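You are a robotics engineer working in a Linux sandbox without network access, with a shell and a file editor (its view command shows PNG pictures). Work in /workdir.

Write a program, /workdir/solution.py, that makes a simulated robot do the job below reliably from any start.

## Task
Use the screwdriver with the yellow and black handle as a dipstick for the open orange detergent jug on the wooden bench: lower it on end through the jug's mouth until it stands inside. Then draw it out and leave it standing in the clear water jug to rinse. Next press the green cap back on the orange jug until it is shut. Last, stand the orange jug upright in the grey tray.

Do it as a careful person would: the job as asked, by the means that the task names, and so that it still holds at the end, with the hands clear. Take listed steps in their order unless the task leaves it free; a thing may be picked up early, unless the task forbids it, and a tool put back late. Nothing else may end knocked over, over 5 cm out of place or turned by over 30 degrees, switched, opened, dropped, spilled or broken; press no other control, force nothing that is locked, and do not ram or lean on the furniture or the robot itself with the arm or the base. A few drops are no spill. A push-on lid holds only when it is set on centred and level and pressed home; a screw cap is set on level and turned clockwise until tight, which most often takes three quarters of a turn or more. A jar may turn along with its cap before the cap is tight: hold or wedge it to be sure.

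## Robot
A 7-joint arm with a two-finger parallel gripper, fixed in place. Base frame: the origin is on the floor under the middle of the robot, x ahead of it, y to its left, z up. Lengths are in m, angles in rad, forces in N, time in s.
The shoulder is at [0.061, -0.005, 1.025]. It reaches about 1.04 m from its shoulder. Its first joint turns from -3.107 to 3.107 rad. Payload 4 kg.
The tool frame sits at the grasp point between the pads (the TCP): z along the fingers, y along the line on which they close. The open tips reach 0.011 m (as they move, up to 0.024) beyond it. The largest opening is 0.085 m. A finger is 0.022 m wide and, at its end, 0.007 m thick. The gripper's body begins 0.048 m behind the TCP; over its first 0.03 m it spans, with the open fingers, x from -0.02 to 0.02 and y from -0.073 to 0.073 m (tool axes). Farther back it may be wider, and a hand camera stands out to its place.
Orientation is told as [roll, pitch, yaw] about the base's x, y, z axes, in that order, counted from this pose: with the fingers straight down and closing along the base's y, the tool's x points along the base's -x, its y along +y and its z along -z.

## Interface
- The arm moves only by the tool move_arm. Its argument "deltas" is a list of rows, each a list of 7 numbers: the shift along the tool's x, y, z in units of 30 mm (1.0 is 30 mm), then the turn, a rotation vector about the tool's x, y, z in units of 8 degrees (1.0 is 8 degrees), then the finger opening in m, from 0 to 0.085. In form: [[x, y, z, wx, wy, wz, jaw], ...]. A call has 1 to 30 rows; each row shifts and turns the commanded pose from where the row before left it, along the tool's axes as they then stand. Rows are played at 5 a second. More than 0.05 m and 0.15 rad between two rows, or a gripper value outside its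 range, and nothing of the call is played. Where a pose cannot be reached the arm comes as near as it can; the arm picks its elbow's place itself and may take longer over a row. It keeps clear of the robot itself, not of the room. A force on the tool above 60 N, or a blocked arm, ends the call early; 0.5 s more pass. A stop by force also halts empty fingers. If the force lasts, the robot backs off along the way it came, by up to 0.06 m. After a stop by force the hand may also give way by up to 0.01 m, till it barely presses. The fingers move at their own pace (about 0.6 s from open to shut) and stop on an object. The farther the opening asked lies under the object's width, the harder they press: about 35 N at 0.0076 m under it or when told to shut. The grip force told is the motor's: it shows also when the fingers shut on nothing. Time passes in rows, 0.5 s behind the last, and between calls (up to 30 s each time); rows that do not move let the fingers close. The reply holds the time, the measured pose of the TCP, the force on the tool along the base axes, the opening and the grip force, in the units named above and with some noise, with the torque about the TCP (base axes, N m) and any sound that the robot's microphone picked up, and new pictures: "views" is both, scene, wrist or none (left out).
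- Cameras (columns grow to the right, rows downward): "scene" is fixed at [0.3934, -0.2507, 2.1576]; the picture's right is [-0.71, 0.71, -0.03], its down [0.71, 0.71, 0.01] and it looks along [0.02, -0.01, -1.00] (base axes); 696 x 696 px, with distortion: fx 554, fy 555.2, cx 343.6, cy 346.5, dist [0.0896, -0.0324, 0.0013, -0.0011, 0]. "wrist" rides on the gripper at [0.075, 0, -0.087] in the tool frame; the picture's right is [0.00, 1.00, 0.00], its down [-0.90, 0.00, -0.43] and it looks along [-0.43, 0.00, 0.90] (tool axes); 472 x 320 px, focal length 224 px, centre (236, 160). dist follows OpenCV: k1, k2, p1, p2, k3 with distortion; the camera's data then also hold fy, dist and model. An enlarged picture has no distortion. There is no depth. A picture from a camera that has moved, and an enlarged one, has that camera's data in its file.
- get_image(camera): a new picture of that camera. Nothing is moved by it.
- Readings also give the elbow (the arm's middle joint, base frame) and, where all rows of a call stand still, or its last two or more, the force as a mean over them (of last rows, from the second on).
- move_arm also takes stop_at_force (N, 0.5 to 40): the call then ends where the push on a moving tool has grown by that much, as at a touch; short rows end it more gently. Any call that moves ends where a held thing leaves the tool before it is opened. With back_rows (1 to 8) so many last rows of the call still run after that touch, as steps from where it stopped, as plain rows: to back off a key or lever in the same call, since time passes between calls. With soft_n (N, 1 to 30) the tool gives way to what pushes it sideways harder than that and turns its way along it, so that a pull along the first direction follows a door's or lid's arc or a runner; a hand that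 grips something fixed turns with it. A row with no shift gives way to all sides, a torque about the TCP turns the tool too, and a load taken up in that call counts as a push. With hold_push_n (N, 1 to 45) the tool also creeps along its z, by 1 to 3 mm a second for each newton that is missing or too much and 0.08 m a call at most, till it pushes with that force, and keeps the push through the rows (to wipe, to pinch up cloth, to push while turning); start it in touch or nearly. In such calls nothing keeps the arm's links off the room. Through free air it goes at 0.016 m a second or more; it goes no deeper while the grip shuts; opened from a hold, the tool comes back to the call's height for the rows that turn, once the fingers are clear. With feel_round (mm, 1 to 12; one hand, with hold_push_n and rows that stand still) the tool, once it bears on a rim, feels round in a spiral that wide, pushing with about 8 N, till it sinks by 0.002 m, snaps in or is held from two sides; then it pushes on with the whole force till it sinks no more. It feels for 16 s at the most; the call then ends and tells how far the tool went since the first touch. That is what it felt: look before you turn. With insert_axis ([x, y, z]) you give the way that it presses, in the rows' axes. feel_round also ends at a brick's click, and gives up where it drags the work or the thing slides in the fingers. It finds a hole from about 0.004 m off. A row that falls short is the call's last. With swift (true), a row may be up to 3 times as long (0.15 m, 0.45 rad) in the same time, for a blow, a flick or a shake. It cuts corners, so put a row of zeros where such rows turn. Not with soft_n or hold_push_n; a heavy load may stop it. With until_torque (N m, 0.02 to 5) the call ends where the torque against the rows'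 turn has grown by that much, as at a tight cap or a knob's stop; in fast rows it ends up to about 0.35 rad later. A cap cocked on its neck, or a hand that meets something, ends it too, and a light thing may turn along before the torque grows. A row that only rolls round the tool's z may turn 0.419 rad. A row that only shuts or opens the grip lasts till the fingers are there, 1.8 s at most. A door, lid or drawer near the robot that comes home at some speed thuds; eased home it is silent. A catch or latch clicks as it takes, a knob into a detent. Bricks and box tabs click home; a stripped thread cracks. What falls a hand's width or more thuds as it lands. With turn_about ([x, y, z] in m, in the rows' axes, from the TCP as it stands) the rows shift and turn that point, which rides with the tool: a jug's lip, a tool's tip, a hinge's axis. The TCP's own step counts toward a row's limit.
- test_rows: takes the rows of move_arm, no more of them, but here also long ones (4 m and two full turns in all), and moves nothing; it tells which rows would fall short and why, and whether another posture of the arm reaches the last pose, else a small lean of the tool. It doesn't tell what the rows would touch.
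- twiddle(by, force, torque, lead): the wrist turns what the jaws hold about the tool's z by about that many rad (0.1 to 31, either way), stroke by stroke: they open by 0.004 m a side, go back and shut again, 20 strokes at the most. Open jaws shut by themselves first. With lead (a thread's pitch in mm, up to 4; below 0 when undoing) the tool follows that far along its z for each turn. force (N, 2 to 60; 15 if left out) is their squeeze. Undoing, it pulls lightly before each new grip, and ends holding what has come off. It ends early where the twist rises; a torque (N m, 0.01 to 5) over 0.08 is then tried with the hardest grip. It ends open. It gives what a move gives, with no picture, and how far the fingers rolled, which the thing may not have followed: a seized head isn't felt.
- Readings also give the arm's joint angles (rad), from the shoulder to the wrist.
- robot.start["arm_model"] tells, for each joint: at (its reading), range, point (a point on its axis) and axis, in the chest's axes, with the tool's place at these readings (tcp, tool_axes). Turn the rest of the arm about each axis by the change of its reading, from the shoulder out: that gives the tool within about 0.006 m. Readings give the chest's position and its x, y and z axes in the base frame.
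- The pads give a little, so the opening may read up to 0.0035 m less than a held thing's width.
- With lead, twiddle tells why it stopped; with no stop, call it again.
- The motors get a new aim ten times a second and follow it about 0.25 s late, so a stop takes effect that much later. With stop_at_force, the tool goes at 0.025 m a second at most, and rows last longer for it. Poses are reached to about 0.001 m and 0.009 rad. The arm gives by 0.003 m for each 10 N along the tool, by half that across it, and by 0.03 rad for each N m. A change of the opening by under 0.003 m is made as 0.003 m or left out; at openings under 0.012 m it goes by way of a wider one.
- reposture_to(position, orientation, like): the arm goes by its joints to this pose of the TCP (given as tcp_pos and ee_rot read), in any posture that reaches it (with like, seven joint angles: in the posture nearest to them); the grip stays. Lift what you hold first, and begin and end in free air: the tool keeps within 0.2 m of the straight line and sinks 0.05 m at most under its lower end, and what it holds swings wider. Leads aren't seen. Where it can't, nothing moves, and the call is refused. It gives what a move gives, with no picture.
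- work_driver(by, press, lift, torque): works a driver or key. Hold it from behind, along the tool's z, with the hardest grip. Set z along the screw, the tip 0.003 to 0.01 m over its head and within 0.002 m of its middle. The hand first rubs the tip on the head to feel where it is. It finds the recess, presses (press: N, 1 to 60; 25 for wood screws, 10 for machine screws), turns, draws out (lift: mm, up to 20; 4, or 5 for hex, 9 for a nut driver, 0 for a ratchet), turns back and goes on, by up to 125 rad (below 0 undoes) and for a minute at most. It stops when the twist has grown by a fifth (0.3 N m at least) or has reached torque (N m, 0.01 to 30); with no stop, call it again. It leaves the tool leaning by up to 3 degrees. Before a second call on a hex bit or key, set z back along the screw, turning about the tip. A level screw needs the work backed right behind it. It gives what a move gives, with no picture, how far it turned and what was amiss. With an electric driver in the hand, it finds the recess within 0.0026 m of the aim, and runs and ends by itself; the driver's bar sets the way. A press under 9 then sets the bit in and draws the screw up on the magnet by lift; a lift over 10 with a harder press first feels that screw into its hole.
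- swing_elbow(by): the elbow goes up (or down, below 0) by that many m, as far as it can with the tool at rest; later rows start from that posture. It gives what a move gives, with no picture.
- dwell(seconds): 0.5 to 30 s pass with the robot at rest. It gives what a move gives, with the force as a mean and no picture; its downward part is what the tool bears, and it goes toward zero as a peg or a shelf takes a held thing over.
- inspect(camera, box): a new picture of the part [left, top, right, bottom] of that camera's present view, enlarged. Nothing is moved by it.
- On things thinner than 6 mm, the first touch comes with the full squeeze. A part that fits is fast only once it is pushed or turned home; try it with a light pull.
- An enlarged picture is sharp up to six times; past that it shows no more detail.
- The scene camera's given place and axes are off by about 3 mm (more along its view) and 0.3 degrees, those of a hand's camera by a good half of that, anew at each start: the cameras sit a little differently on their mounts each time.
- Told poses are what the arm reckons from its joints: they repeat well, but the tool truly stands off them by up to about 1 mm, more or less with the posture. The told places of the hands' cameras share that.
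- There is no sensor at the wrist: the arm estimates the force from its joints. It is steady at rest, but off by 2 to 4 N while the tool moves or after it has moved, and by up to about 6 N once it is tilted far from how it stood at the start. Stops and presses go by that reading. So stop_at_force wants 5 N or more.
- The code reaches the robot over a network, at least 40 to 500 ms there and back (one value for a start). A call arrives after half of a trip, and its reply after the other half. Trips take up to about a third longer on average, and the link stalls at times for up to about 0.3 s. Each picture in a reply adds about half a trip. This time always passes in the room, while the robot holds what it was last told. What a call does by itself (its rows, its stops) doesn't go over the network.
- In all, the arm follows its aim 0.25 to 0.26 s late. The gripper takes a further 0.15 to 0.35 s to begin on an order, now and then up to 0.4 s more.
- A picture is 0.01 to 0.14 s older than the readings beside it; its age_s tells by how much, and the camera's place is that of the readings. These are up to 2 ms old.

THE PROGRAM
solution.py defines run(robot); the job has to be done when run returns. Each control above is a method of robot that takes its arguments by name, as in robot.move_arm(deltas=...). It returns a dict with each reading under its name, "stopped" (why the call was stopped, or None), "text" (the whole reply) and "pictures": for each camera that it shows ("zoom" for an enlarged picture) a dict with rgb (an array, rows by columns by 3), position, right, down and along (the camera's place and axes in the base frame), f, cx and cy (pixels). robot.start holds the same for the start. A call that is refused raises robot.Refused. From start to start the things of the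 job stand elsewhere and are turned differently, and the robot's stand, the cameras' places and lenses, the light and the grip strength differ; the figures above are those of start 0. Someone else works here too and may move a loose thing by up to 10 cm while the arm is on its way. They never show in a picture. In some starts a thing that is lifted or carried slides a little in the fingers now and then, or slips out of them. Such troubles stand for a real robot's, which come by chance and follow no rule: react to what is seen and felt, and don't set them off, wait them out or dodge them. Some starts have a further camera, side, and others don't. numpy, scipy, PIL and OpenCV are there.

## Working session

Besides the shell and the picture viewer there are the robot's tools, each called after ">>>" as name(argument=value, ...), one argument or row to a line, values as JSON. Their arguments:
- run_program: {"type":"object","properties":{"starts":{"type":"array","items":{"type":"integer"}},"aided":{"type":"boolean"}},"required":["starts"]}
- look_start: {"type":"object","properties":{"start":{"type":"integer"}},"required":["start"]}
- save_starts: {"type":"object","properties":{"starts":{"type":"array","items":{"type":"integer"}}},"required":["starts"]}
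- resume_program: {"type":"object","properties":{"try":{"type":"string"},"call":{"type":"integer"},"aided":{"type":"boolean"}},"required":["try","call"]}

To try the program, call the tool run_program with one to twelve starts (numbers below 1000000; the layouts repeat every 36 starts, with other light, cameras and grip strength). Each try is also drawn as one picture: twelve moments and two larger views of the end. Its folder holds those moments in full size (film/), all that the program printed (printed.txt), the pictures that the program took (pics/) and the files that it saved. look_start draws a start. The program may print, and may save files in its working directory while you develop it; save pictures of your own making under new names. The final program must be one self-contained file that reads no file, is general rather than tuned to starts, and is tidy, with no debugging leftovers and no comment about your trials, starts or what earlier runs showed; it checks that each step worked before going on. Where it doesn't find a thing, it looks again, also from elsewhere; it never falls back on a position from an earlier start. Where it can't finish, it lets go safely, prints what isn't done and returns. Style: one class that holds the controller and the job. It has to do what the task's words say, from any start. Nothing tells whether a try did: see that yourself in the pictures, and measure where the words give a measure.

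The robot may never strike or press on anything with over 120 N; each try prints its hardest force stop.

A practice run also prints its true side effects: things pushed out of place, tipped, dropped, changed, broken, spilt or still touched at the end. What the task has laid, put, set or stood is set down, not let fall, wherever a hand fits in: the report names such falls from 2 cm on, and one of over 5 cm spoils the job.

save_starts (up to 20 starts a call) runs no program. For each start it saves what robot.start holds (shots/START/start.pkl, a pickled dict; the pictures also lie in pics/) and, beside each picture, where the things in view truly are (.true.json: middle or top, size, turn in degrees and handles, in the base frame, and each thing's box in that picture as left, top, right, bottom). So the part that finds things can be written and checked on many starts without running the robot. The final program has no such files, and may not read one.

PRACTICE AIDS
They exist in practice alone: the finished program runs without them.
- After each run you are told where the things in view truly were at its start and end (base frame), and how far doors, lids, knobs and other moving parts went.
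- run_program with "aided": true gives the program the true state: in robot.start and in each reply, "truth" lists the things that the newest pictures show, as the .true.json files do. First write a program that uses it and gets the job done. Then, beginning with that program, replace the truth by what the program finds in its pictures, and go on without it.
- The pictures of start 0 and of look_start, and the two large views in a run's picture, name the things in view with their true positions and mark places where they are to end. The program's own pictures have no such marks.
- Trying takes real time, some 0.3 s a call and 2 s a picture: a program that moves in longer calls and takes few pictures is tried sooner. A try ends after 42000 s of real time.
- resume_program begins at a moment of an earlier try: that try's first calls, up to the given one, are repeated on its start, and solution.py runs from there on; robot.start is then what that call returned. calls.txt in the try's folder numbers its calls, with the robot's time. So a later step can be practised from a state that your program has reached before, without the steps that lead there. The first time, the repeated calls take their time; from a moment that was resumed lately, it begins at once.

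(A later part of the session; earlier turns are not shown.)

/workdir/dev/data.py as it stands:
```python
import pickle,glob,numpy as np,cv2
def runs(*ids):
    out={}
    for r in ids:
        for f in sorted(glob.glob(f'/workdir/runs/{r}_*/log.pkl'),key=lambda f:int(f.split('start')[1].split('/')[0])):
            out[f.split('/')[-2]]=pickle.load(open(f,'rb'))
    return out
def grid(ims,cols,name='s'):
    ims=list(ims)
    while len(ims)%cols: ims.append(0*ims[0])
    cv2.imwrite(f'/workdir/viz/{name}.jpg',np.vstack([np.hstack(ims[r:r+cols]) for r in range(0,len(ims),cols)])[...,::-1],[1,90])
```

```bash
cd /workdir; sed -n 800,1290p dev/sol.py
```

```text
            if on_end(last) == (name == CAP):
                merit, pose = self.fit(views, name, rested(name, last))
                fits.append((merit + 0.05, pose))
        merit, pose = max(fits, key=lambda fit: fit[0], default=(0, None))
        if merit > least:
            if DRIVER in self.things and self.driver_stands_in() == name:
                self.things[DRIVER][:2] += (pose - last)[:2]
            if name == CAP and pose[2] == TOP and self.looks_hollow(views, pose):
                pose = rested(CAP, pose + np.pi * np.eye(5)[4])
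            self.things[name] = pose
        return merit > least

    def fit(self, views, name, pose):
        """The best pose near this one, and its merit; little seen or oddly placed counts less."""
        views = self.unhidden(views, name, pose)
        if name != CAP or on_end(pose):
            sideways = np.r_[0.008 * heading(pose[3] + np.pi / 2), 0, 0]
            steps = np.vstack([SLIDE, TURN, TURN + sideways, TURN - sideways])
        else:
            steps = np.vstack([SLIDE, LIFT]) if pose[2] > TOP + SEAT / 2 else SLIDE
        pose = self.refine(views, name, pose, steps)
        inward = self.on_bench(middle_of(name, pose))[0]
        astray = max(0.015 - inward, inward - 0.31, 0)
        enough = 0.12 if name == JUG and self.shut else 0.33  # the cap hides most of its jug
        seen = min(1, self.share_seen(views, name, pose) / enough)
        return seen * self.match(views, name, pose) - 10 * astray, pose

    def standing_fits(self, views):
        """The screwdriver standing in a jug: its lean follows from where the butt is."""
        jugs = [self.things[jug] for jug in (JUG, WATER) if jug in self.things]
        for pose in self.search(views, BUTT) if jugs else []:
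            pose = self.refine(views, BUTT, pose, SLIDE)
            jug = min(jugs, key=lambda jug: apart(jug, pose))
            if apart(jug, pose) < 0.1:
                x, y = (pose - jug)[:2]
                lean = np.arcsin((np.hypot(x, y) + TIP_OFFSET) / LENGTH)
                pose[2:] = TOP + FLOOR + LENGTH * np.cos(lean), np.arctan2(y, x), np.pi / 2 - lean
                pose = self.refine(views, BUTT, pose, SLIDE / 2)
                yield 2 * self.match(views, BUTT, pose) - 0.4, pose  # on the scale of whole fits

    def side_fits(self, views, poses):
        """The cap lying on its side at these places."""
        for x, y, *_ in poses:
            turned = [rested(CAP, np.r_[(x, y, 0) + CAP_HEIGHT / 2 * heading(a), a, np.pi / 2])
                      for a in np.arange(0, np.pi, 0.2)]
            merit, pose = self.fit(views, CAP, self.best(views, CAP, turned))
            yield merit - 0.1, pose

    def looks_hollow(self, views, pose):
        """Whether the cap shows the dark ring of its inside."""
        view = min(views, key=lambda view: apart(view['position'], pose))
        rings = np.arange(0.016, 0.0315, 0.001)[:, None, None] * heading(np.arange(0, 6.2, 0.2))
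        at = self.project(view, pose[:3] + CAP_HEIGHT * UP + rings).astype(np.float32)
        light = np.log(cv2.remap(view['rgb'], at, None, cv2.INTER_LINEAR).mean(2) + 10)
        return np.percentile(light[:3].mean(0) - light[8:].min(0), 25) > 0.14

    def search(self, views, name, raised=0):
        """Rough poses of a thing, from the patches of its colour anywhere on the bench."""
        colour, height, radius, origin = PATCH[name]
        xs, ys = np.arange(-0.04, 0.4, 0.005), np.arange(-0.52, 0.52, 0.005)
        grid = place(self.bench, block(xs, ys, [height + raised])).reshape(len(xs), len(ys), 3)
        votes = count = 0
        for view in views:
            at = self.project(view, grid).astype(np.float32)
            evidence = np.maximum(view['evidence'][..., CODE[colour]], 0)
            votes += cv2.remap(evidence, at, None, cv2.INTER_LINEAR)
            count += cv2.remap(view['seen'], at, None, cv2.INTER_NEAREST)
        votes = cv2.GaussianBlur(votes / np.maximum(count, 1), (0, 0), radius / 0.005,
                                 borderType=cv2.BORDER_CONSTANT)
        peaks = (votes == cv2.dilate(votes, np.ones((5, 5)))) & (votes > 0.15)
        poses = []
        for x, y, _ in grid[peaks][np.argsort(-votes[peaks])[:6]]:
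            pose = np.array([x, y, TOP + origin + raised, 0, np.pi / 2 if name == BUTT else 0])
            if name not in (CAP, BUTT):
                clear = self.unhidden(views, name, pose)
                for rounds in (2, 0):
                    turned = pose + np.outer(np.radians(np.arange(0, 360, 7.5)), np.eye(5)[3])
                    pose = self.best(clear, name, turned)
                    pose = self.refine(clear, name, pose, np.vstack([SLIDE, TURN]), rounds)
            poses.append(pose)
        return poses

    def fit_held(self, view):
        """Measures how the screwdriver or the cap sits in the fingers."""
        if len(self.held) != 1:
            return
        (name, hold), = self.held.items()
        pose, side = carried(self.pose, hold), tool_axes(self.pose)[:, 1]
        sight = (pose[:3] - view['position']) / np.linalg.norm(pose[:3] - view['position'])
        shifts = 0.002 * np.c_[[side, np.cross(sight, side), 2 * sight], np.zeros((3, 2))]
        if name == CAP:
            pose = self.refine([view], CAP, pose, shifts, 5)
            pitch = np.r_[0.002 * heading(pose[3]), 0, 0.05]
            tipped = self.refine([view], CAP, pose, np.vstack([shifts, pitch]), 5)
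            if abs(tipped[4] - pose[4]) > 0.08:  # less can't be told from none
                pose = tipped
        else:
            pose = self.best([view], BUTT, pose + np.outer(np.arange(-12, 13), shifts[1]))
            for _ in range(2):
                pose = self.aim_at_collar(view, self.refine([view], BUTT, pose, shifts, 5))
        if self.match([view], BUTT if name == DRIVER else CAP, pose, PATCH[name][0]) < 0.1:
            raise RuntimeError(f'the {name} is not seen in the fingers')
        self.held[name] = hold_on(self.pose, pose)

    def aim_at_collar(self, view, butt):
        """Tilts the held screwdriver about its butt till its yellow collar is where it is seen."""
        label, box = self.render(view, BUTT, butt)
        evidence = np.maximum(view['evidence'], -0.2) * (np.arange(len(COLOURS)) == CODE['yellow'])
        evidence[box][cv2.dilate(label, np.ones((9, 9))) > 0] = 0
        views = [dict(view, evidence=evidence)]
        side, pitch = np.r_[tool_axes(self.pose)[:, 1], 0, 0], np.eye(5)[4]
        pose = self.best(views, DRIVER, butt + np.outer(np.arange(-0.7, 0.7, 0.01), pitch))
        pose = self.refine(views, DRIVER, pose, np.array([0.002 * side, 0.02 * pitch]), 3)
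        if self.score(views, DRIVER, pose) < 60:
            return butt
        self.skew = (pose - butt) @ side / COLLAR
        return np.r_[butt[:4], pose[4]]

    def is_below(self, view, jug):
        """Whether the jug shows through the gap between the fingers."""
        views = self.unhidden([view], jug, self.things[jug])
        return self.match(views, jug, self.things[jug], PATCH[jug][0]) > SURE_MATCH[jug]

    # ---- Pictures ----

    def shoot(self):
        picture = self.play([[0] * 6 + [self.jaw]], views='wrist')['pictures']['wrist']
        self.rebase()
        self.check_grip()
        return dict(picture, position=picture['position'] + tool_axes(self.pose) @ self.mount,
                    opening=self.reading['grip_width'],
                    held={name: carried(self.pose, hold) for name, hold in self.held.items()})

    def look(self):
        return self.prepare(self.shoot())

    @staticmethod
    def chroma(rgb):
        log = np.log(cv2.GaussianBlur(rgb.astype(np.float32), (0, 0), 0.7) + 4)
        return log[..., :2] - log[..., 1:]

    def prepare(self, shot):
        """Adds to a picture the evidence for each colour, from -1 to 1, and where it counts."""
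        rgb = shot['rgb']
        a, b = np.moveaxis(self.chroma(rgb) - self.wood, 2, 0)
        glare = rgb[..., 0] > 243
        redder = (a - 0.17 * b + 0.045 + 0.06 * glare) / 0.05
        pale, tint = -0.6 * a - 0.8 * b, 0.8 * a - 0.6 * b
        neutral = np.minimum((0.17 - np.abs(tint)) / 0.05, (0.62 - pale) / 0.08)
        light = cv2.GaussianBlur(rgb.mean(2), (0, 0), 0.7)
        wood = np.maximum(0.085 - np.hypot(a, b), 0) / 0.03
        orange = np.minimum((0.3 * a + b - 0.16) / 0.1, (a + 0.15) / 0.05)
        label = np.minimum(np.minimum((pale - 0.2) / 0.1, neutral), 0)  # neither for nor against
        tests = dict(
            none=[0 * a], blank=[0 * a], orange=[np.maximum(orange, label)],
            yellow=[(b - a - 0.17) / 0.1, -redder, (b + 0.1) / 0.1, (a + 0.3) / 0.08 + 3 * glare],
            black=[(pale - 0.15) / 0.1, neutral, (120 - light) / 20],
            steel=[(pale - 0.15) / 0.1, neutral],
            green=[(-tint - 0.13) / 0.08, (pale - 0.2) / 0.15],
            blue=[(pale - 0.55) / 0.15, (tint + 0.2) / 0.08], water=[(pale - 0.12) / 0.08, neutral],
            grey=[(pale - 0.2) / 0.12, neutral], wood=[wood], other=[-wood])
        evidence = np.dstack([np.min(tests[colour], 0) for colour in COLOURS])
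        seen = np.ones(a.shape, np.uint8)
        seen[305:, 172:300] = 0
        wide, narrow = FINGER_OUTLINE
        finger = wide + (narrow - wide) * (OPEN - shot['opening']) / 0.052
        for outline in (finger, finger * (-1, 1) + (472, 0)):
            cv2.fillPoly(seen, [outline.astype(np.int32)], 0)
        seen = cv2.erode(seen, np.ones((5, 5)))
        return dict(shot, seen=seen,
                    evidence=np.clip(evidence, -1, 1).astype(np.float32) * seen[..., None])

    def unhidden(self, views, name, pose):
        """The views without what is hidden by things that are held or stand taller."""
        def top(name, pose):
            return place(pose, np.array(BULK[name])[:, :3])[:, 2].max()

        height, result = top(name, pose), []
        taller = {other: at for other, at in self.resting().items() if top(other, at) > height}
        for view in views:
            cover = np.zeros_like(view['seen'])
            for other, at in {**taller, **view['held']}.items():
                if other != name:
                    label, box = self.render(view, other, at)
                    cover[box] |= label
            free = cv2.dilate(cover, np.ones((11, 11))) == 0
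            result.append(dict(view, seen=view['seen'] * free,
                               evidence=view['evidence'] * free[..., None]))
        return result

    @staticmethod
    def project(view, points):
        axes = np.array([view['right'], view['down'], view['along']])
        ray = (points - view['position']) @ axes.T
        return (ray[..., :2] / np.maximum(ray[..., 2:], 0.02) * view['f']
                + (view['cx'] - 0.5, view['cy'] - 0.5))

    def render(self, view, name, pose):
        """A thing's colour codes, drawn into the box of the picture that holds it."""
        axes = thing_axes(pose).T
        parts = [(colour, pose[:3] + points @ axes) for colour, points in PARTS[name]]
        parts.sort(key=lambda part: (part[0] != 'water',
                                     -np.linalg.norm(part[1].mean(0) - view['position'])))
        hulls = [cv2.convexHull(self.project(view, points).astype(np.float32))[:, 0]
                 for _, points in parts]
        corners, size = np.vstack(hulls), np.array(view['seen'].shape[::-1])
        low = np.clip(corners.min(0) - 8, 0, size - 1).astype(int)
        high = np.clip(corners.max(0) + 9, low + 1, size).astype(int)
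        label = np.zeros((high - low)[::-1], np.uint8)
        for (colour, _), hull in zip(parts, hulls):
            out = hull - hull.mean(0)  # drawing adds half a pixel all round
            hull = hull - 0.5 * out / np.maximum(np.hypot(*out.T), 0.5)[:, None]
            sixteenths = ((hull - low) * 16).round().astype(np.int32)
            cv2.fillConvexPoly(label, sixteenths, CODE[colour], cv2.LINE_8, 4)
        return label, np.s_[low[1]:high[1], low[0]:high[0]]

    def score(self, views, name, pose):
        total = 0
        for view in views:
            label, box = self.render(view, name, pose)
            evidence = np.take_along_axis(view['evidence'][box], label[..., None], 2)[..., 0]
            total += (evidence * WEIGHTS[label]).sum()
        return total

    def best(self, views, name, poses):
        return max(poses, key=lambda pose: self.score(views, name, pose))

    def refine(self, views, name, pose, steps, rounds=6):
        best = self.score(views, name, pose)
        for size in 0.5 ** np.arange(rounds):
            for _ in range(8):
                before = best
                for step in np.vstack([steps, -steps]) * size:
                    score = self.score(views, name, pose + step)
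                    if score > best:
                        best, pose = score, pose + step
                if best == before:
                    break
        return pose

    def match(self, views, name, pose, only=None):
        """How well each colour of a thing is borne out, and ends at its outline: 1 at best."""
        hits, areas = np.zeros((2, len(COLOURS)))
        halo_colour, halo_weight = HALO[name]
        spill, ring = 0, 1
        for view in views:
            label, box = self.render(view, name, pose)
            evidence, seen = view['evidence'][box], view['seen'][box]
            own = np.take_along_axis(evidence, label[..., None], 2)
            hits += np.bincount(label.ravel(), own.ravel(), len(hits))
            areas += np.bincount(label.ravel(), seen.ravel(), len(hits))
            halo = ((cv2.dilate(label, np.ones((15, 15))) > 0)
                    & (cv2.dilate(label, np.ones((5, 5))) == 0) & (seen > 0))
            spill += np.maximum(evidence[..., CODE[halo_colour]][halo], 0).sum()
            ring += halo.sum()
        shares = (hits - 10) / (areas + 10)
        if only:
            return shares[CODE[only]]
        plain = [CODE[colour] for colour in dict(PARTS[name]) if colour not in ('blank', 'steel')]
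        shaft = hits[CODE['steel']] / (areas[CODE['steel']] + 20)
        return shares[plain].mean() + 0.2 * shaft - halo_weight * spill / ring

    def share_seen(self, views, name, pose):
        points = place(pose, np.vstack([points for _, points in PARTS[name]]))
        return max(cv2.remap(view['seen'], self.project(view, points[None]).astype(np.float32),
                             None, cv2.INTER_NEAREST).mean() for view in views)

    # ---- Planning ----

    def on_bench(self, points):
        return (points - self.bench[:3]) @ thing_axes(self.bench)

    def hazard(self, poses):
        """How bad it would be to lose the load there: near an edge, high up or over the tray."""
        if not self.held:
            return np.zeros(poses.shape[:-1])
        load = poses[..., :3] + tool_axes(poses) @ self.load_balls(self.held)[:, :3].mean(0)
        inward, aside, height = np.moveaxis(self.on_bench(load), -1, 0)
        fall = np.abs(height - 0.11 * (JUG in self.held))
        edge = np.maximum(np.min([inward, 0.36 - inward, 0.52 - np.abs(aside)], 0), 0)
        over_tray = apart(load, self.things[TRAY]) < 0.11
        return np.exp(-edge / (0.01 + 0.25 * fall)) + fall + 0.4 * over_tray

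    def burden(self, a, b):
        """The length of the way between two poses, counted longer for its hazard."""
        return span(a, b) * (1 + 12 * self.hazard(np.linspace(a, b, 7)).mean(0))

    def load_balls(self, held):
        balls = [np.zeros((0, 4))]
        for name, hold in held.items():
            tool = np.array([0, 0, 0, 0, -hold[4]])
            bulk = np.array(BULK[name])
            centres = place(carried(tool, hold), bulk[:, :3]) @ tool_axes(tool)
            balls.append(np.c_[centres, bulk[:, 3]])
        return np.vstack(balls)

    def clearance(self, poses, skip=(), low=False, held=None):
        """The room round the arm and its load at each pose; below zero where it can't be taken.

        Things in skip are left out; with low, the fingers and the load may be at the bench.
        """
        axes, half = tool_axes(poses), self.reading['grip_width'] / 2
        finger = [(half + 0.002, 0.008, 0.011), (half + 0.004, -0.012, 0.012),
                  (0.028 + 0.6 * half, -0.035, 0.02), (0.04 + 0.3 * half, -0.065, 0.02)]
        working = np.vstack([[(0, side * y, z, r) for side in (-1, 1) for y, z, r in finger],
                             self.load_balls(self.held if held is None else held)])
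        balls = np.vstack([working, HAND_BALLS])
        wrist, elbow, reach = self.arm_at(poses)
        centres = np.concatenate([poses[:, None, :3] + balls[:, :3] @ axes.swapaxes(1, 2),
                                  np.linspace(elbow, wrist, 4, endpoint=False, axis=1)], 1)
        local = self.on_bench(centres)[:, :, None]
        outside = np.maximum(FURNITURE[:, 0::2] - local, local - FURNITURE[:, 1::2])
        gaps = np.linalg.norm(np.maximum(outside, 0), axis=-1) + np.minimum(outside.max(-1), 0)
        gaps[:, :len(working), :3] += 0.1 * low
        gaps = gaps.min(-1)
        for name, pose in self.resting().items():
            if name not in skip:
                bulk = np.array(BULK[name])
                away = centres[:, :, None] - place(pose, bulk[:, :3])
                away[..., 2] = np.maximum(away[..., 2], 0)
                gaps = np.minimum(gaps, (np.linalg.norm(away, axis=-1) - bulk[:, 3]).min(-1))
        gaps = (gaps - np.r_[balls[:, 3], [0.06] * 4]).min(1)
        return np.minimum(gaps, reach + np.where(reach < 0, -0.05, 0.03))

    @staticmethod
    def arm_at(poses):
        """The wrist, the elbow at its highest, and the margin to the arm's limits."""
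        fingers = tool_axes(poses)[..., 2]
        wrist = poses[:, :3] - HAND * fingers
        length = np.linalg.norm(wrist - SHOULDER, axis=1, keepdims=True)
        along = (wrist - SHOULDER) / length
        across = UP - along * along[:, 2:]
        across /= np.linalg.norm(across, axis=1, keepdims=True)
        out = (UPPER_ARM ** 2 - FOREARM ** 2 + length ** 2) / (2 * length)
        out = np.clip(out, -UPPER_ARM, UPPER_ARM)
        elbow = SHOULDER + out * along + np.sqrt(UPPER_ARM ** 2 - out ** 2) * across
        bend = np.arccos(np.clip(((wrist - elbow) * fingers).sum(1) / FOREARM, -1, 1))
        twist = np.abs(poses[:, 3] - bearing(wrist))
        return wrist, elbow, np.min([0.725 - length[:, 0], length[:, 0] - 0.26, 0.2 * (1.98 - bend),
                                     0.2 * (2.8 - twist), apart(wrist, SHOULDER) - 0.12], 0)

    def sweep(self, path, skip=(), low=True):
        poses = [np.linspace(a, b, int(span(a, b) / 0.012) + 2) for a, b in zip(path, path[1:])]
        return self.clearance(np.vstack(poses or path), skip, low)

    def choose(self, paths, costs, skip=(), low=False):
        """The best of these paths, by their cost and the room along them."""
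        best, best_cost = None, np.inf
        for i in np.argsort(costs):
            if costs[i] > best_cost:
                break
            cost = costs[i] + crowding(self.sweep(paths[i], skip, low).min())
            if cost < best_cost:
                best, best_cost = paths[i], cost
        if best is None:
            raise RuntimeError('no pose of the arm has room')
        return best

    def route(self, goal, skip=()):
        """A way to the goal: straight, or where ways that grow from both its ends meet."""
        start = self.pose
        ends = self.clearance(np.array([start, goal]), skip) - 0.004

        def is_free(a, b):  # less than the margin will do near an end that has less
            poses = np.linspace(a, b, int(span(a, b) / 0.012) + 2)
            needed = np.minimum(ends[0] + 0.05 * span(start, poses),
                                ends[1] + 0.05 * span(goal, poses))
            return (self.clearance(poses, skip) >= np.minimum(needed, MARGIN)).all()

        def shortened(way):
            for i, j in itertools.combinations(range(len(way)), 2):
                part = np.array(way[i:j + 1])
                limit = 1.1 * self.burden(part[:-1], part[1:]).sum()
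                if j > i + 1 and self.burden(way[i], way[j]) < limit and is_free(way[i], way[j]):
                    return shortened(way[:i + 1] + way[j:])
            return way

        if not self.held and is_free(start, goal):
            return [goal]
        trees = [[start]], [[goal]]
        for via in self.detours(goal, skip):
            joined = []
            for tree in trees:
                nearest = sorted(tree[1:], key=lambda way: span(way[-1], via))[:2]
                way = next((way for way in tree[:1] + nearest if is_free(way[-1], via)), None)
                if way:
                    tree.append(way + [via])
                    joined.append(way)
            if len(joined) == 2:
                return shortened(joined[0] + [via] + joined[1][::-1])[1:]
        raise RuntimeError('no clear way for the arm')

    def detours(self, goal, skip):
        """Free poses to pass through, roughly the best first."""
        start, count = self.pose, 2000
        spread = [0.08, 0.08, 0.12 * (JUG not in self.held), 0.3, 0.3 * (not self.level)]
        noise = self.random.normal(0, spread, (count, 5)) * self.random.uniform(0, 1.5, (count, 1))
        vias = start + (goal - start) * self.random.uniform(size=(count, 5)) + noise
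        vias = np.vstack([start, vias[self.clearance(vias, skip) >= MARGIN]])
        vias = vias[np.argsort(self.burden(start[None], vias) + self.burden(vias, goal[None]))]
        lifts = [end + height * RISE for height in (0.05, 0.1, 0.16, 0.24) for end in (start, goal)]
        return [*vias[:100], start, *lifts, *vias[100::2]]

    # ---- Moving ----

    def play(self, rows, views='none', **options):
        return self.note(self.robot.move_arm(deltas=rows, views=views, **options))

    def note(self, reading):
        """Keeps a reply. The cap is heard to snap as it shuts, and to pop as it opens."""
        self.reading = reading
        for sound in re.findall(r'snap|pop', ' '.join(re.findall(r'heard:.*', reading['text']))):
            self.shut = sound == 'snap'
        return reading

    def rebase(self):
        """Takes the measured pose as the one that the next rows start from."""
        self.axes = Rotation.from_euler('xyz', self.reading['ee_rot']).as_matrix() * (-1, 1, -1)
        turn = wrap(np.arctan2(self.axes[0, 1], -self.axes[1, 1]) - self.pose[3])
        tilt = np.arctan2(self.axes[2, 0], -self.axes[2, 2])
        self.pose = np.r_[self.reading['tcp_pos'], self.pose[3] + turn, tilt]

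    def move(self, *goals, step=0.03, **options):
        """Goes straight through these poses. Returns False where a wanted touch ends the move."""
        path = []
        for a, b in zip((self.pose,) + goals, goals):
            rows = max(np.linalg.norm((b - a)[:3]) / step, np.hypot(*(b - a)[3:]) / (3.7 * step), 1)
            path += list(np.linspace(a, b, int(np.ceil(rows)) + 1)[1:])
        for first in range(0, len(path), 30):
            rows = []
            for pose in path[first:first + 30]:
                shift = (pose - self.pose)[:3] @ self.axes / 0.03
                turn = Rotation.from_matrix(self.axes.T @ tool_axes(pose)).as_rotvec()
                rows.append(np.r_[shift, turn / np.radians(8), self.jaw].tolist())
                self.pose, self.axes = pose, tool_axes(pose)
            stopped = self.play(rows, **options)['stopped']
            if stopped:
                self.rebase()
            self.check_grip()
            if stopped and 'as much as was asked' not in stopped:
                raise RuntimeError(f'the arm was {stopped}')
            if stopped:
                return False
        return True

    def feel(self, goal, force, step=0.005):
        return self.move(goal, step=step, stop_at_force=force)

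    def lower(self, goal, force=8):
        if not self.feel(goal, force):
            raise RuntimeError('the hand met something on its way')

    def settle(self, goal):
        """Goes to a pose and makes up for what the arm falls short of it."""
        self.move(goal, step=0.012)
        self.play([[0] * 6 + [self.jaw]])
        self.rebase()
        self.move(goal)

    def travel(self, goal, skip=()):
        step = 0.012 if JUG in self.held else 0.02 if self.held else 0.03
        self.move(*self.route(goal, skip), step=step)
        self.keep_elbow_up()
        if np.linalg.norm(self.reading['tcp_pos'] - goal[:3]) > 0.003:
            self.settle(goal)

    def keep_elbow_up(self):
        """Raises the elbow and, where there is room, takes the twist out of the upper arm."""
        wrist, elbow, _ = self.arm_at(self.pose[None])
        sag = elbow[0, 2] - self.reading['elbow'][2]
        if sag > 0.008:
            self.note(self.robot.swing_elbow(by=float(min(sag + 0.01, 0.4))))
        _, lean, twist, *rest = self.reading['joint angles']
        if abs(twist) > 1.3 and abs(lean) < 0.35 and self.clearance(self.pose[None]) > 0.09:
            with contextlib.suppress(self.robot.Refused):
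                self.note(self.robot.reposture_to(position=self.reading['tcp_pos'],
                                                  orientation=self.reading['ee_rot'],
                                                  like=[float(bearing(wrist[0])), 0, 0, *rest]))
                self.rebase()

    def grip(self, opening):
        self.jaw = opening
        return self.play([[0] * 6 + [opening]])['grip_width']


def run(robot):
    DetergentJob(robot).run()
```

```bash
cd /workdir; ls runs | tail -30; sed -n 108,140p runs/030_start108/calls.txt | cut -c1-330; echo; cat runs/030_start108/printed.txt; ls runs/030_start108/pics | tr '\n' ' '
```

```text
029_start96
029_start97
029_start98
030_start100
030_start101
030_start102
030_start103
030_start104
030_start105
030_start106
030_start107
030_start108
030_start109
030_start110
030_start99
031_start108
old08_start1
old08_start2
old08_start3
old08_start4
old08_start5
old08_start6
old09_start10
old09_start11
old09_start12
old09_start13
old09_start14
old09_start7
old09_start8
old09_start9
108 251.6 s swing_elbow
109 252.7 s move_arm
110 256.5 s move_arm
111 257.5 s move_arm
112 260.2 s move_arm
113 261.3 s move_arm
114 265.0 s move_arm
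115 267.1 s move_arm
116 269.9 s move_arm
117 270.9 s move_arm
118 278.2 s move_arm
119 284.2 s move_arm
120 288.8 s move_arm
121 291.8 s move_arm
122 295.1 s move_arm
123 296.5 s move_arm
124 298.0 s move_arm
125 302.7 s move_arm
126 303.7 s move_arm
127 306.7 s move_arm
128 307.8 s move_arm
129 310.7 s move_arm
130 311.8 s move_arm
131 315.4 s move_arm
132 317.3 s swing_elbow
133 319.1 s move_arm
134 325.1 s move_arm
135 326.8 s swing_elbow
136 328.7 s move_arm
137 331.3 s move_arm
138 332.4 s move_arm
139 335.2 s move_arm
140 336.3 s move_arm

Trouble: the load found nothing to stand on
Trouble: the hand met something on its way
Trouble: the hand met something on its way
Trouble: the hand met something on its way
Trouble: no pose of the arm has room
Trouble: no pose of the arm has room
Trouble: no pose of the arm has room
Trouble: no pose of the arm has room
Trouble: no pose of the arm has room
Not done: pressing the cap shut
Not done: standing the orange jug in the tray
000_scene.json 000_scene.png 000_wrist.json 000_wrist.png 008_wrist.json 008_wrist.png 010_wrist.json 010_wrist.png 015_wrist.json 015_wrist.png 018_wrist.json 018_wrist.png 023_wrist.json 023_wrist.png 036_wrist.json 036_wrist.png 040_wrist.json 040_wrist.png 045_wrist.json 045_wrist.png 049_wrist.json 049_wrist.png 052_wrist.json 052_wrist.png 063_wrist.json 063_wrist.png 067_wrist.json 067_wrist.png 075_wrist.json 075_wrist.png 079_wrist.json 079_wrist.png 081_wrist.json 081_wrist.png 092_wrist.json 092_wrist.png 095_wrist.json 095_wrist.png 098_wrist.json 098_wrist.png 102_wrist.json 102_wrist.png 105_wrist.json 105_wrist.png 107_wrist.json 107_wrist.png 117_wrist.json 117_wrist.png 119_wrist.json 119_wrist.png 134_wrist.json 134_wrist.png 137_wrist.json 137_wrist.png 139_wrist.json 139_wrist.png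 142_wrist.json 142_wrist.png 146_wrist.json 146_wrist.png 159_wrist.json 159_wrist.png 162_wrist.json 162_wrist.png 165_wrist.json 165_wrist.png 168_wrist.json 168_wrist.png 171_wrist.json 171_wrist.png 173_wrist.json 173_wrist.png 175_wrist.json 175_wrist.png 178_wrist.json 178_wrist.png 182_wrist.json 182_wrist.png 184_wrist.json 184_wrist.png 187_wrist.json 187_wrist.png 190_wrist.json 190_wrist.png 194_wrist.json 194_wrist.png 196_wrist.json 196_wrist.png 201_wrist.json 201_wrist.png 204_wrist.json 204_wrist.png 208_wrist.json 208_wrist.png 211_wrist.json 211_wrist.png 213_wrist.json 213_wrist.png 215_wrist.json 215_wrist.png 219_wrist.json 219_wrist.png 222_wrist.json 222_wrist.png 226_wrist.json 226_wrist.png 230_wrist.json 230_wrist.png 
```

```bash
cd /workdir; sed -n 112,150p runs/030_start101/calls.txt | cut -c1-330; echo; cat runs/030_start101/printed.txt; ls runs/030_start101/pics | tr '\n' ' '; cat dev/mp.py; cat dev/dbg.py; cat dev/x4.py; cat dev/rp.py
```

```text
112 252.7 s move_arm
113 253.6 s move_arm
114 258.0 s move_arm
115 259.1 s move_arm
116 263.0 s move_arm
117 264.0 s move_arm
118 266.3 s move_arm
119 267.3 s move_arm
120 270.9 s move_arm
121 272.8 s move_arm
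122 275.6 s move_arm
123 281.2 s move_arm
124 282.1 s move_arm
125 287.4 s move_arm
126 290.3 s move_arm
127 293.7 s move_arm
128 301.6 s move_arm
129 302.9 s move_arm
130 305.8 s move_arm
131 309.2 s move_arm
132 311.9 s move_arm
133 313.3 s move_arm
134 314.8 s move_arm
135 319.3 s move_arm
136 320.4 s move_arm
137 323.2 s move_arm
138 324.2 s move_arm
139 327.4 s move_arm
140 328.4 s move_arm
141 331.2 s move_arm
142 332.2 s move_arm
143 341.6 s move_arm
144 342.6 s move_arm
145 346.4 s move_arm
146 347.4 s move_arm
147 350.0 s move_arm
148 351.0 s move_arm
149 354.7 s move_arm
150 356.6 s move_arm

Trouble: the cap slipped from the fingers
Trouble: the load met something on its way down
Trouble: the load met something on its way down
Trouble: the load met something on its way down
Trouble: the cap and the orange jug slipped from the fingers
000_scene.json 000_scene.png 000_side.json 000_side.png 000_wrist.json 000_wrist.png 004_wrist.json 004_wrist.png 006_wrist.json 006_wrist.png 009_wrist.json 009_wrist.png 012_wrist.json 012_wrist.png 016_wrist.json 016_wrist.png 021_wrist.json 021_wrist.png 026_wrist.json 026_wrist.png 029_wrist.json 029_wrist.png 040_wrist.json 040_wrist.png 044_wrist.json 044_wrist.png 052_wrist.json 052_wrist.png 056_wrist.json 056_wrist.png 059_wrist.json 059_wrist.png 070_wrist.json 070_wrist.png 073_wrist.json 073_wrist.png 078_wrist.json 078_wrist.png 081_wrist.json 081_wrist.png 090_wrist.json 090_wrist.png 092_wrist.json 092_wrist.png 098_wrist.json 098_wrist.png 100_wrist.json 100_wrist.png 104_wrist.json 104_wrist.png 107_wrist.json 107_wrist.png 111_wrist.json 111_wrist.png 113_wrist.json 113_wrist.png 123_wrist.json 123_wrist.png 125_wrist.json 125_wrist.png 140_wrist.json 140_wrist.png 143_wrist.json 143_wrist.png 145_wrist.json 145_wrist.png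 147_wrist.json 147_wrist.png 153_wrist.json 153_wrist.png 170_wrist.json 170_wrist.png 172_wrist.json 172_wrist.png 174_wrist.json 174_wrist.png 177_wrist.json 177_wrist.png 179_wrist.json 179_wrist.png 181_wrist.json 181_wrist.png 190_wrist.json 190_wrist.png 192_wrist.json 192_wrist.png 194_wrist.json 194_wrist.png 200_wrist.json 200_wrist.png 202_wrist.json 202_wrist.png 204_wrist.json 204_wrist.png 210_wrist.json 210_wrist.png 217_wrist.json 217_wrist.png 221_wrist.json 221_wrist.png 225_wrist.json 225_wrist.png """mp.py COLS run n,n,.. : montage of a run's own wrist pictures"""
import sys,cv2,json,numpy as np
from rp import label,grid
ims=[]
for n in sys.argv[3].split(','):
    f=f'/workdir/runs/{sys.argv[2]}/pics/{int(n):03d}_wrist'; c=json.load(open(f+'.json'))
    ims.append(label(cv2.imread(f+'.png')[...,::-1],n+' cam '+str(np.round(c['position'],3))))
grid(ims,int(sys.argv[1]))
"""logging wrapper: prints what the controller believes against the truth (if given); never feeds the truth back"""
import sys,pickle,traceback,numpy as np,sol
from sol import *
np.set_printoptions(precision=3,suppress=True,linewidth=250)
NAMES={JUG:('detergent jug',.0228),WATER:('water jug',.022),CAP:('detergent jug cap',0),TRAY:('odds and ends tray',0),DRIVER:('flat screwdriver',.104)}
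def tpose(o,n):
    c=np.array(o['centre']); a=np.radians(o['yaw'])
    if n==DRIVER:
        d=np.array(o['handles'][0])-c; d/=np.linalg.norm(d); return np.r_[c+d*.104,np.arctan2(d[1],d[0]),np.arcsin(d[2])]
    return np.r_[(c-NAMES[n][1]*heading(a))[:2],c[2]-o['size'][2]/2,a,np.radians(o['tilt'])]
def mm(x): return (np.array(x)*1000).round().astype(int)
class Dbg(DetergentJob):
    def __init__(s,robot):
        s.log=[]; s.T={}; s.f=open('log.txt','w'); s.calls=0; super().__init__(robot)
    def say(s,*a): print('%.0f'%s.reading['time_s'],*a,file=s.f,flush=True)
    def stack(s): return '/'.join(f.name for f in traceback.extract_stack() if f.filename.endswith('sol.py') and f.name not in('run','look','shoot','observe','move','feel','look_at'))
    def play(s,rows,views='none',**k):
        r=super().play(rows,views,**k); s.calls+=1
        h=[l for l in r['text'].splitlines() if l.startswith('heard')]
        if h: s.say('HEARD',h,s.stack())
        if r['stopped'] and 'as much as' not in r['stopped']: s.say('STOP',r['stopped'])
        if r.get('truth'): s.T={n:tpose(o,n) for o in r['truth'] for n in NAMES if NAMES[n][0]==o['name']}
        return r
    def move(s,*g,**k):
        ok=super().move(*g,**k); r=s.reading
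        s.say(' mv',s.stack(),g[-1],len(g),'err',mm(r['tcp_pos']-g[-1][:3]),r['ft_force'],r['grip_width'],'' if ok else 'TOUCH'); return ok
    def keep_elbow_up(s):
        sag=s.arm_at(s.pose[None])[1][0,2]-s.reading['elbow'][2]; q=s.reading['joint angles']; super().keep_elbow_up()
        if sag>.06 or abs(q[2])>1.3: s.say('ELBOW sag %.2f q3 %.1f > %.1f'%(sag,q[2],s.reading['joint angles'][2]),s.reading['stopped'] or '')
    def grip(s,o):
        w=super().grip(o); s.say(' grip',o,w,s.reading['grasp_force']); return w
    def shoot(s):
        p=super().shoot(); s.log.append(dict(tag=s.stack(),shot=p,T=dict(s.T),reading={k:v for k,v in s.reading.items() if k not in('pictures','truth')},
            state=pickle.loads(pickle.dumps({k:getattr(s,k) for k in('pose','things','held','bench','wood','mount')})))); s.say('PIC',len(s.log)-1,s.stack()); return p
    def locate(s,views,n,*a,**k):
        old=s.things.get(n); ok=super().locate(views,n,*a,**k); p=s.things.get(n)
        s.say('  loc',n,ok,p,'moved',None if old is None else mm((p-old)[:3]),*(('err',mm((p-s.T[n])[:3]),round(np.degrees(wrap(p[3]-s.T[n][3])))) if n in s.T and ok else ()))
        return ok
    def fit_held(s,v):
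        super().fit_held(v)
        if len(s.held)==1:
            (n,h),=s.held.items(); p=carried(s.pose,h); e=()
            if n in s.T: t=s.T[n]; e=('err',mm((p-t)[:3]))+(('tip',mm(place(p,(-LENGTH,0,0))+s.skew*LENGTH*tool_axes(s.pose)[:,1]-place(t,(-LENGTH,0,0)))) if n==DRIVER else ('true tilt',round(np.degrees(t[4]))))
            s.say('  held',n,mm(h[:3]),'%.1f %.1f'%(np.degrees(h[4]),np.degrees(p[4])),*e)
    def is_below(s,v,jug):
        s.say('  below',jug,'%.2f'%s.match(s.unhidden([v],jug,s.things[jug]),jug,s.things[jug],PATCH[jug][0])); return super().is_below(v,jug)
    def get_clear(s):
        s.say('CLEAR',[t for _,t in s.steps_left()]); super().get_clear()
def run(robot,cls=Dbg):
    J=cls(robot); import builtins; sol.print=lambda *a:(builtins.print('%.0f'%J.reading['time_s'],*a),J.say('TROUBLE',*a))
    try: J.run()
    except Exception: traceback.print_exc(file=J.f); print(traceback.format_exc()[-400:])
    finally: J.f.close(); pickle.dump(J.log,open('log.pkl','wb'))
"""resume with a logged belief and go on with the job"""
from dbg import *
import dbg,json
from x1 import restore
C=json.load(open('/workdir/dev/x4.json'))
class X(Dbg):
    def run(s):
        restore(s,C['run'],C['pic'])
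        for k in C['done']: setattr(s,k,True)
        super().run()
def run(robot): dbg.run(robot,X)
"""replay helpers for logs written by dbg.py"""
import sys,glob,pickle,copy,time,numpy as np,cv2,sol
from sol import *
from data import grid
np.set_printoptions(precision=3,suppress=True,linewidth=220)
class R: Refused=KeyError
def load(run): return pickle.load(open(glob.glob(f'/workdir/runs/{run}/log.pkl')[0],'rb'))
def runs(pat): return sorted((f.split('/')[-2] for f in glob.glob(f'/workdir/runs/{pat}*/log.pkl')),key=lambda k:(k[:3],int(k.split('start')[1])))
def at(L,i):
    e=L[i]; r=R(); r.start=e['reading']; J=DetergentJob(r)
    for k,v in copy.deepcopy(e['state']).items(): setattr(J,k,v)
    if J.wood is None: J.wood=next(x['state']['wood'] for x in L if x['state']['wood'] is not None)
    return J,J.prepare(e['shot']),e['T']
def overlay(J,v,items,im=None):
    im=(v['rgb'] if im is None else im).copy()
    for n,p,col in items:
        for c,pts in PARTS[n]: cv2.polylines(im,[(cv2.convexHull(J.project(v,place(p,pts)).astype(np.float32))*16).astype(np.int32)],True,col,1,cv2.LINE_AA,4)
    return im
def emap(v,*cs): return np.clip(128+127*np.dstack([v['evidence'][...,CODE[c]] for c in cs]),0,255).astype(np.uint8)
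def mm(x): return (np.array(x)*1000).round().astype(int)
def label(im,t):
    im=np.ascontiguousarray(im); cv2.putText(im,t,(4,14),0,.45,(0,0,0),3); cv2.putText(im,t,(4,14),0,.45,(255,255,255),1); return im
if __name__=='__main__':  # rp.py COLS run:i,j,k ...  (belief red, truth green)
    ims=[]
    for a in sys.argv[2:]:
        run,ids=a.split(':'); L=load(run)
        for i in map(int,ids.split(',')):
            J,v,T=at(L,i); S=L[min(i+1,len(L)-1)]['state']
            ims.append(label(overlay(J,v,[(n,p,(255,0,0)) for n,p in {**J.things,**v['held']}.items()]),f'{run} {i} '+L[i]['tag'][-40:]))
    grid(ims,int(sys.argv[1]))
```

```bash
cd /workdir/dev; timeout 60 python mp.py 3 030_start108 139,142,146,159; cp viz/s.jpg viz/s108.jpg;  timeout 60 python mp.py 3 030_start101 145,147,153,204,210,217; cat x1.py; cat ed.py; cat ../runs/031_start108/log.txt 2>/dev/null | head -30; cat ../runs/031_start108/printed.txt | head -40; ls viz
```

```text
"""resumed experiment: hook the cap on with deliberate offsets"""
from dbg import *
import dbg
def restore(J,run,i):
    e=pickle.load(open(f'/workdir/runs/{run}/log.pkl','rb'))[i]
    for k,v in e['state'].items(): setattr(J,k,v)
    J.rebase(); J.jaw=0 if J.held else OPEN
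class X(Dbg):
    def run(s):
        restore(s,'012_start22',17); s.dipped=s.rinsing=True
        for dx,dy in [(0,0),(0,3),(0,-3),(3,3),(-3,-3),(0,5),(0,-5),(5,0),(-5,0),(-3,4),(3,-4)]:
            az=s.approach(JUG,s.plan_capping)[0][3]; j0=s.T[JUG].copy()
            s.things[JUG]=s.things[JUG]+np.r_[(dx*heading(az)+dy*heading(az+np.pi/2))/1000,0,0]
            s.move(s.cap_over_neck(az,*CAPPING[0]),step=.02); s.fit_held(s.look())
            tilted,*hooking,seated=(s.cap_over_neck(az,*st) for st in CAPPING[1:])
            s.settle(tilted); ok=s.move(*hooking,step=.008,stop_at_force=10)
            s.feel(seated-.012*RISE,6,step=.002); h=mm(s.pose[2]-seated[2]); s.look()
            print(dx,dy,ok,'height',h,'cap z',s.T[CAP][2].round(3),'tilt',np.degrees(s.T[CAP][4]).round(),'jug moved',mm((s.T[JUG]-j0)[:3]),np.degrees(s.T[JUG][4]).round(),s.shut)
            s.move(s.pose+.05*RISE,step=.008)
def run(robot): dbg.run(robot,X)
import re
F='/workdir/dev/sol.py'
def sub(a,b,n=1):
    s=open(F).read(); assert s.count(a)==n or (n==0 and a in s),(s.count(a),a); open(F,'w').write(s.replace(a,b))
def meth(name,text):
    """replace a method (text may hold several, or be empty)"""
    s=open(F).read(); m=re.search(r'(    @staticmethod\n)?    def %s\(.*?(?=\n    @staticmethod\n|\n    def |\n    # ----|\n\ndef run)'%name,s,re.S); assert m,name
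    text=text.strip('\n')
    open(F,'w').write(s[:m.start()]+(text+'\n' if text else '')+s[m.end()+(0 if text else 1):])
time_s: 278.2 | tcp_pos: [0.8, -0.1398, 1.096] | ee_rot: [0.005, 0.602, 2.937] | ft_force: [-1.7, -0.9, -0.4] | grip_width: 0.0713 | grasp_force: 36.7 | heard: pop
detergent jug [0.733, -0.181, 0.962] 122.0 0
odds and ends tray [0.805, -0.106, 0.895] 146.0 0
detergent jug cap [0.804, -0.14, 1.071] 115.0 0
stray wall plug [0.863, -0.339, 0.885] 135.0 0
stray hex nut [0.813, -0.389, 0.884] 135.0 0cp: cannot stat 'viz/s.jpg': No such file or directory
ls: cannot access 'viz': No such file or directory
```

```bash
cd /workdir/dev; grep -n "viz" data.py; timeout 60 python mp.py 2 030_start108 139,142,146,159; cp ../viz/s.jpg ../viz/s108.jpg;  timeout 60 python mp.py 3 030_start101 145,147,153,204,210,217; ls ../viz | head
```

```text
11:    cv2.imwrite(f'/workdir/viz/{name}.jpg',np.vstack([np.hstack(ims[r:r+cols]) for r in range(0,len(ims),cols)])[...,::-1],[1,90])
m0.jpg
m1.jpg
m2.jpg
m3.jpg
r.jpg
s.jpg
s108.jpg
```

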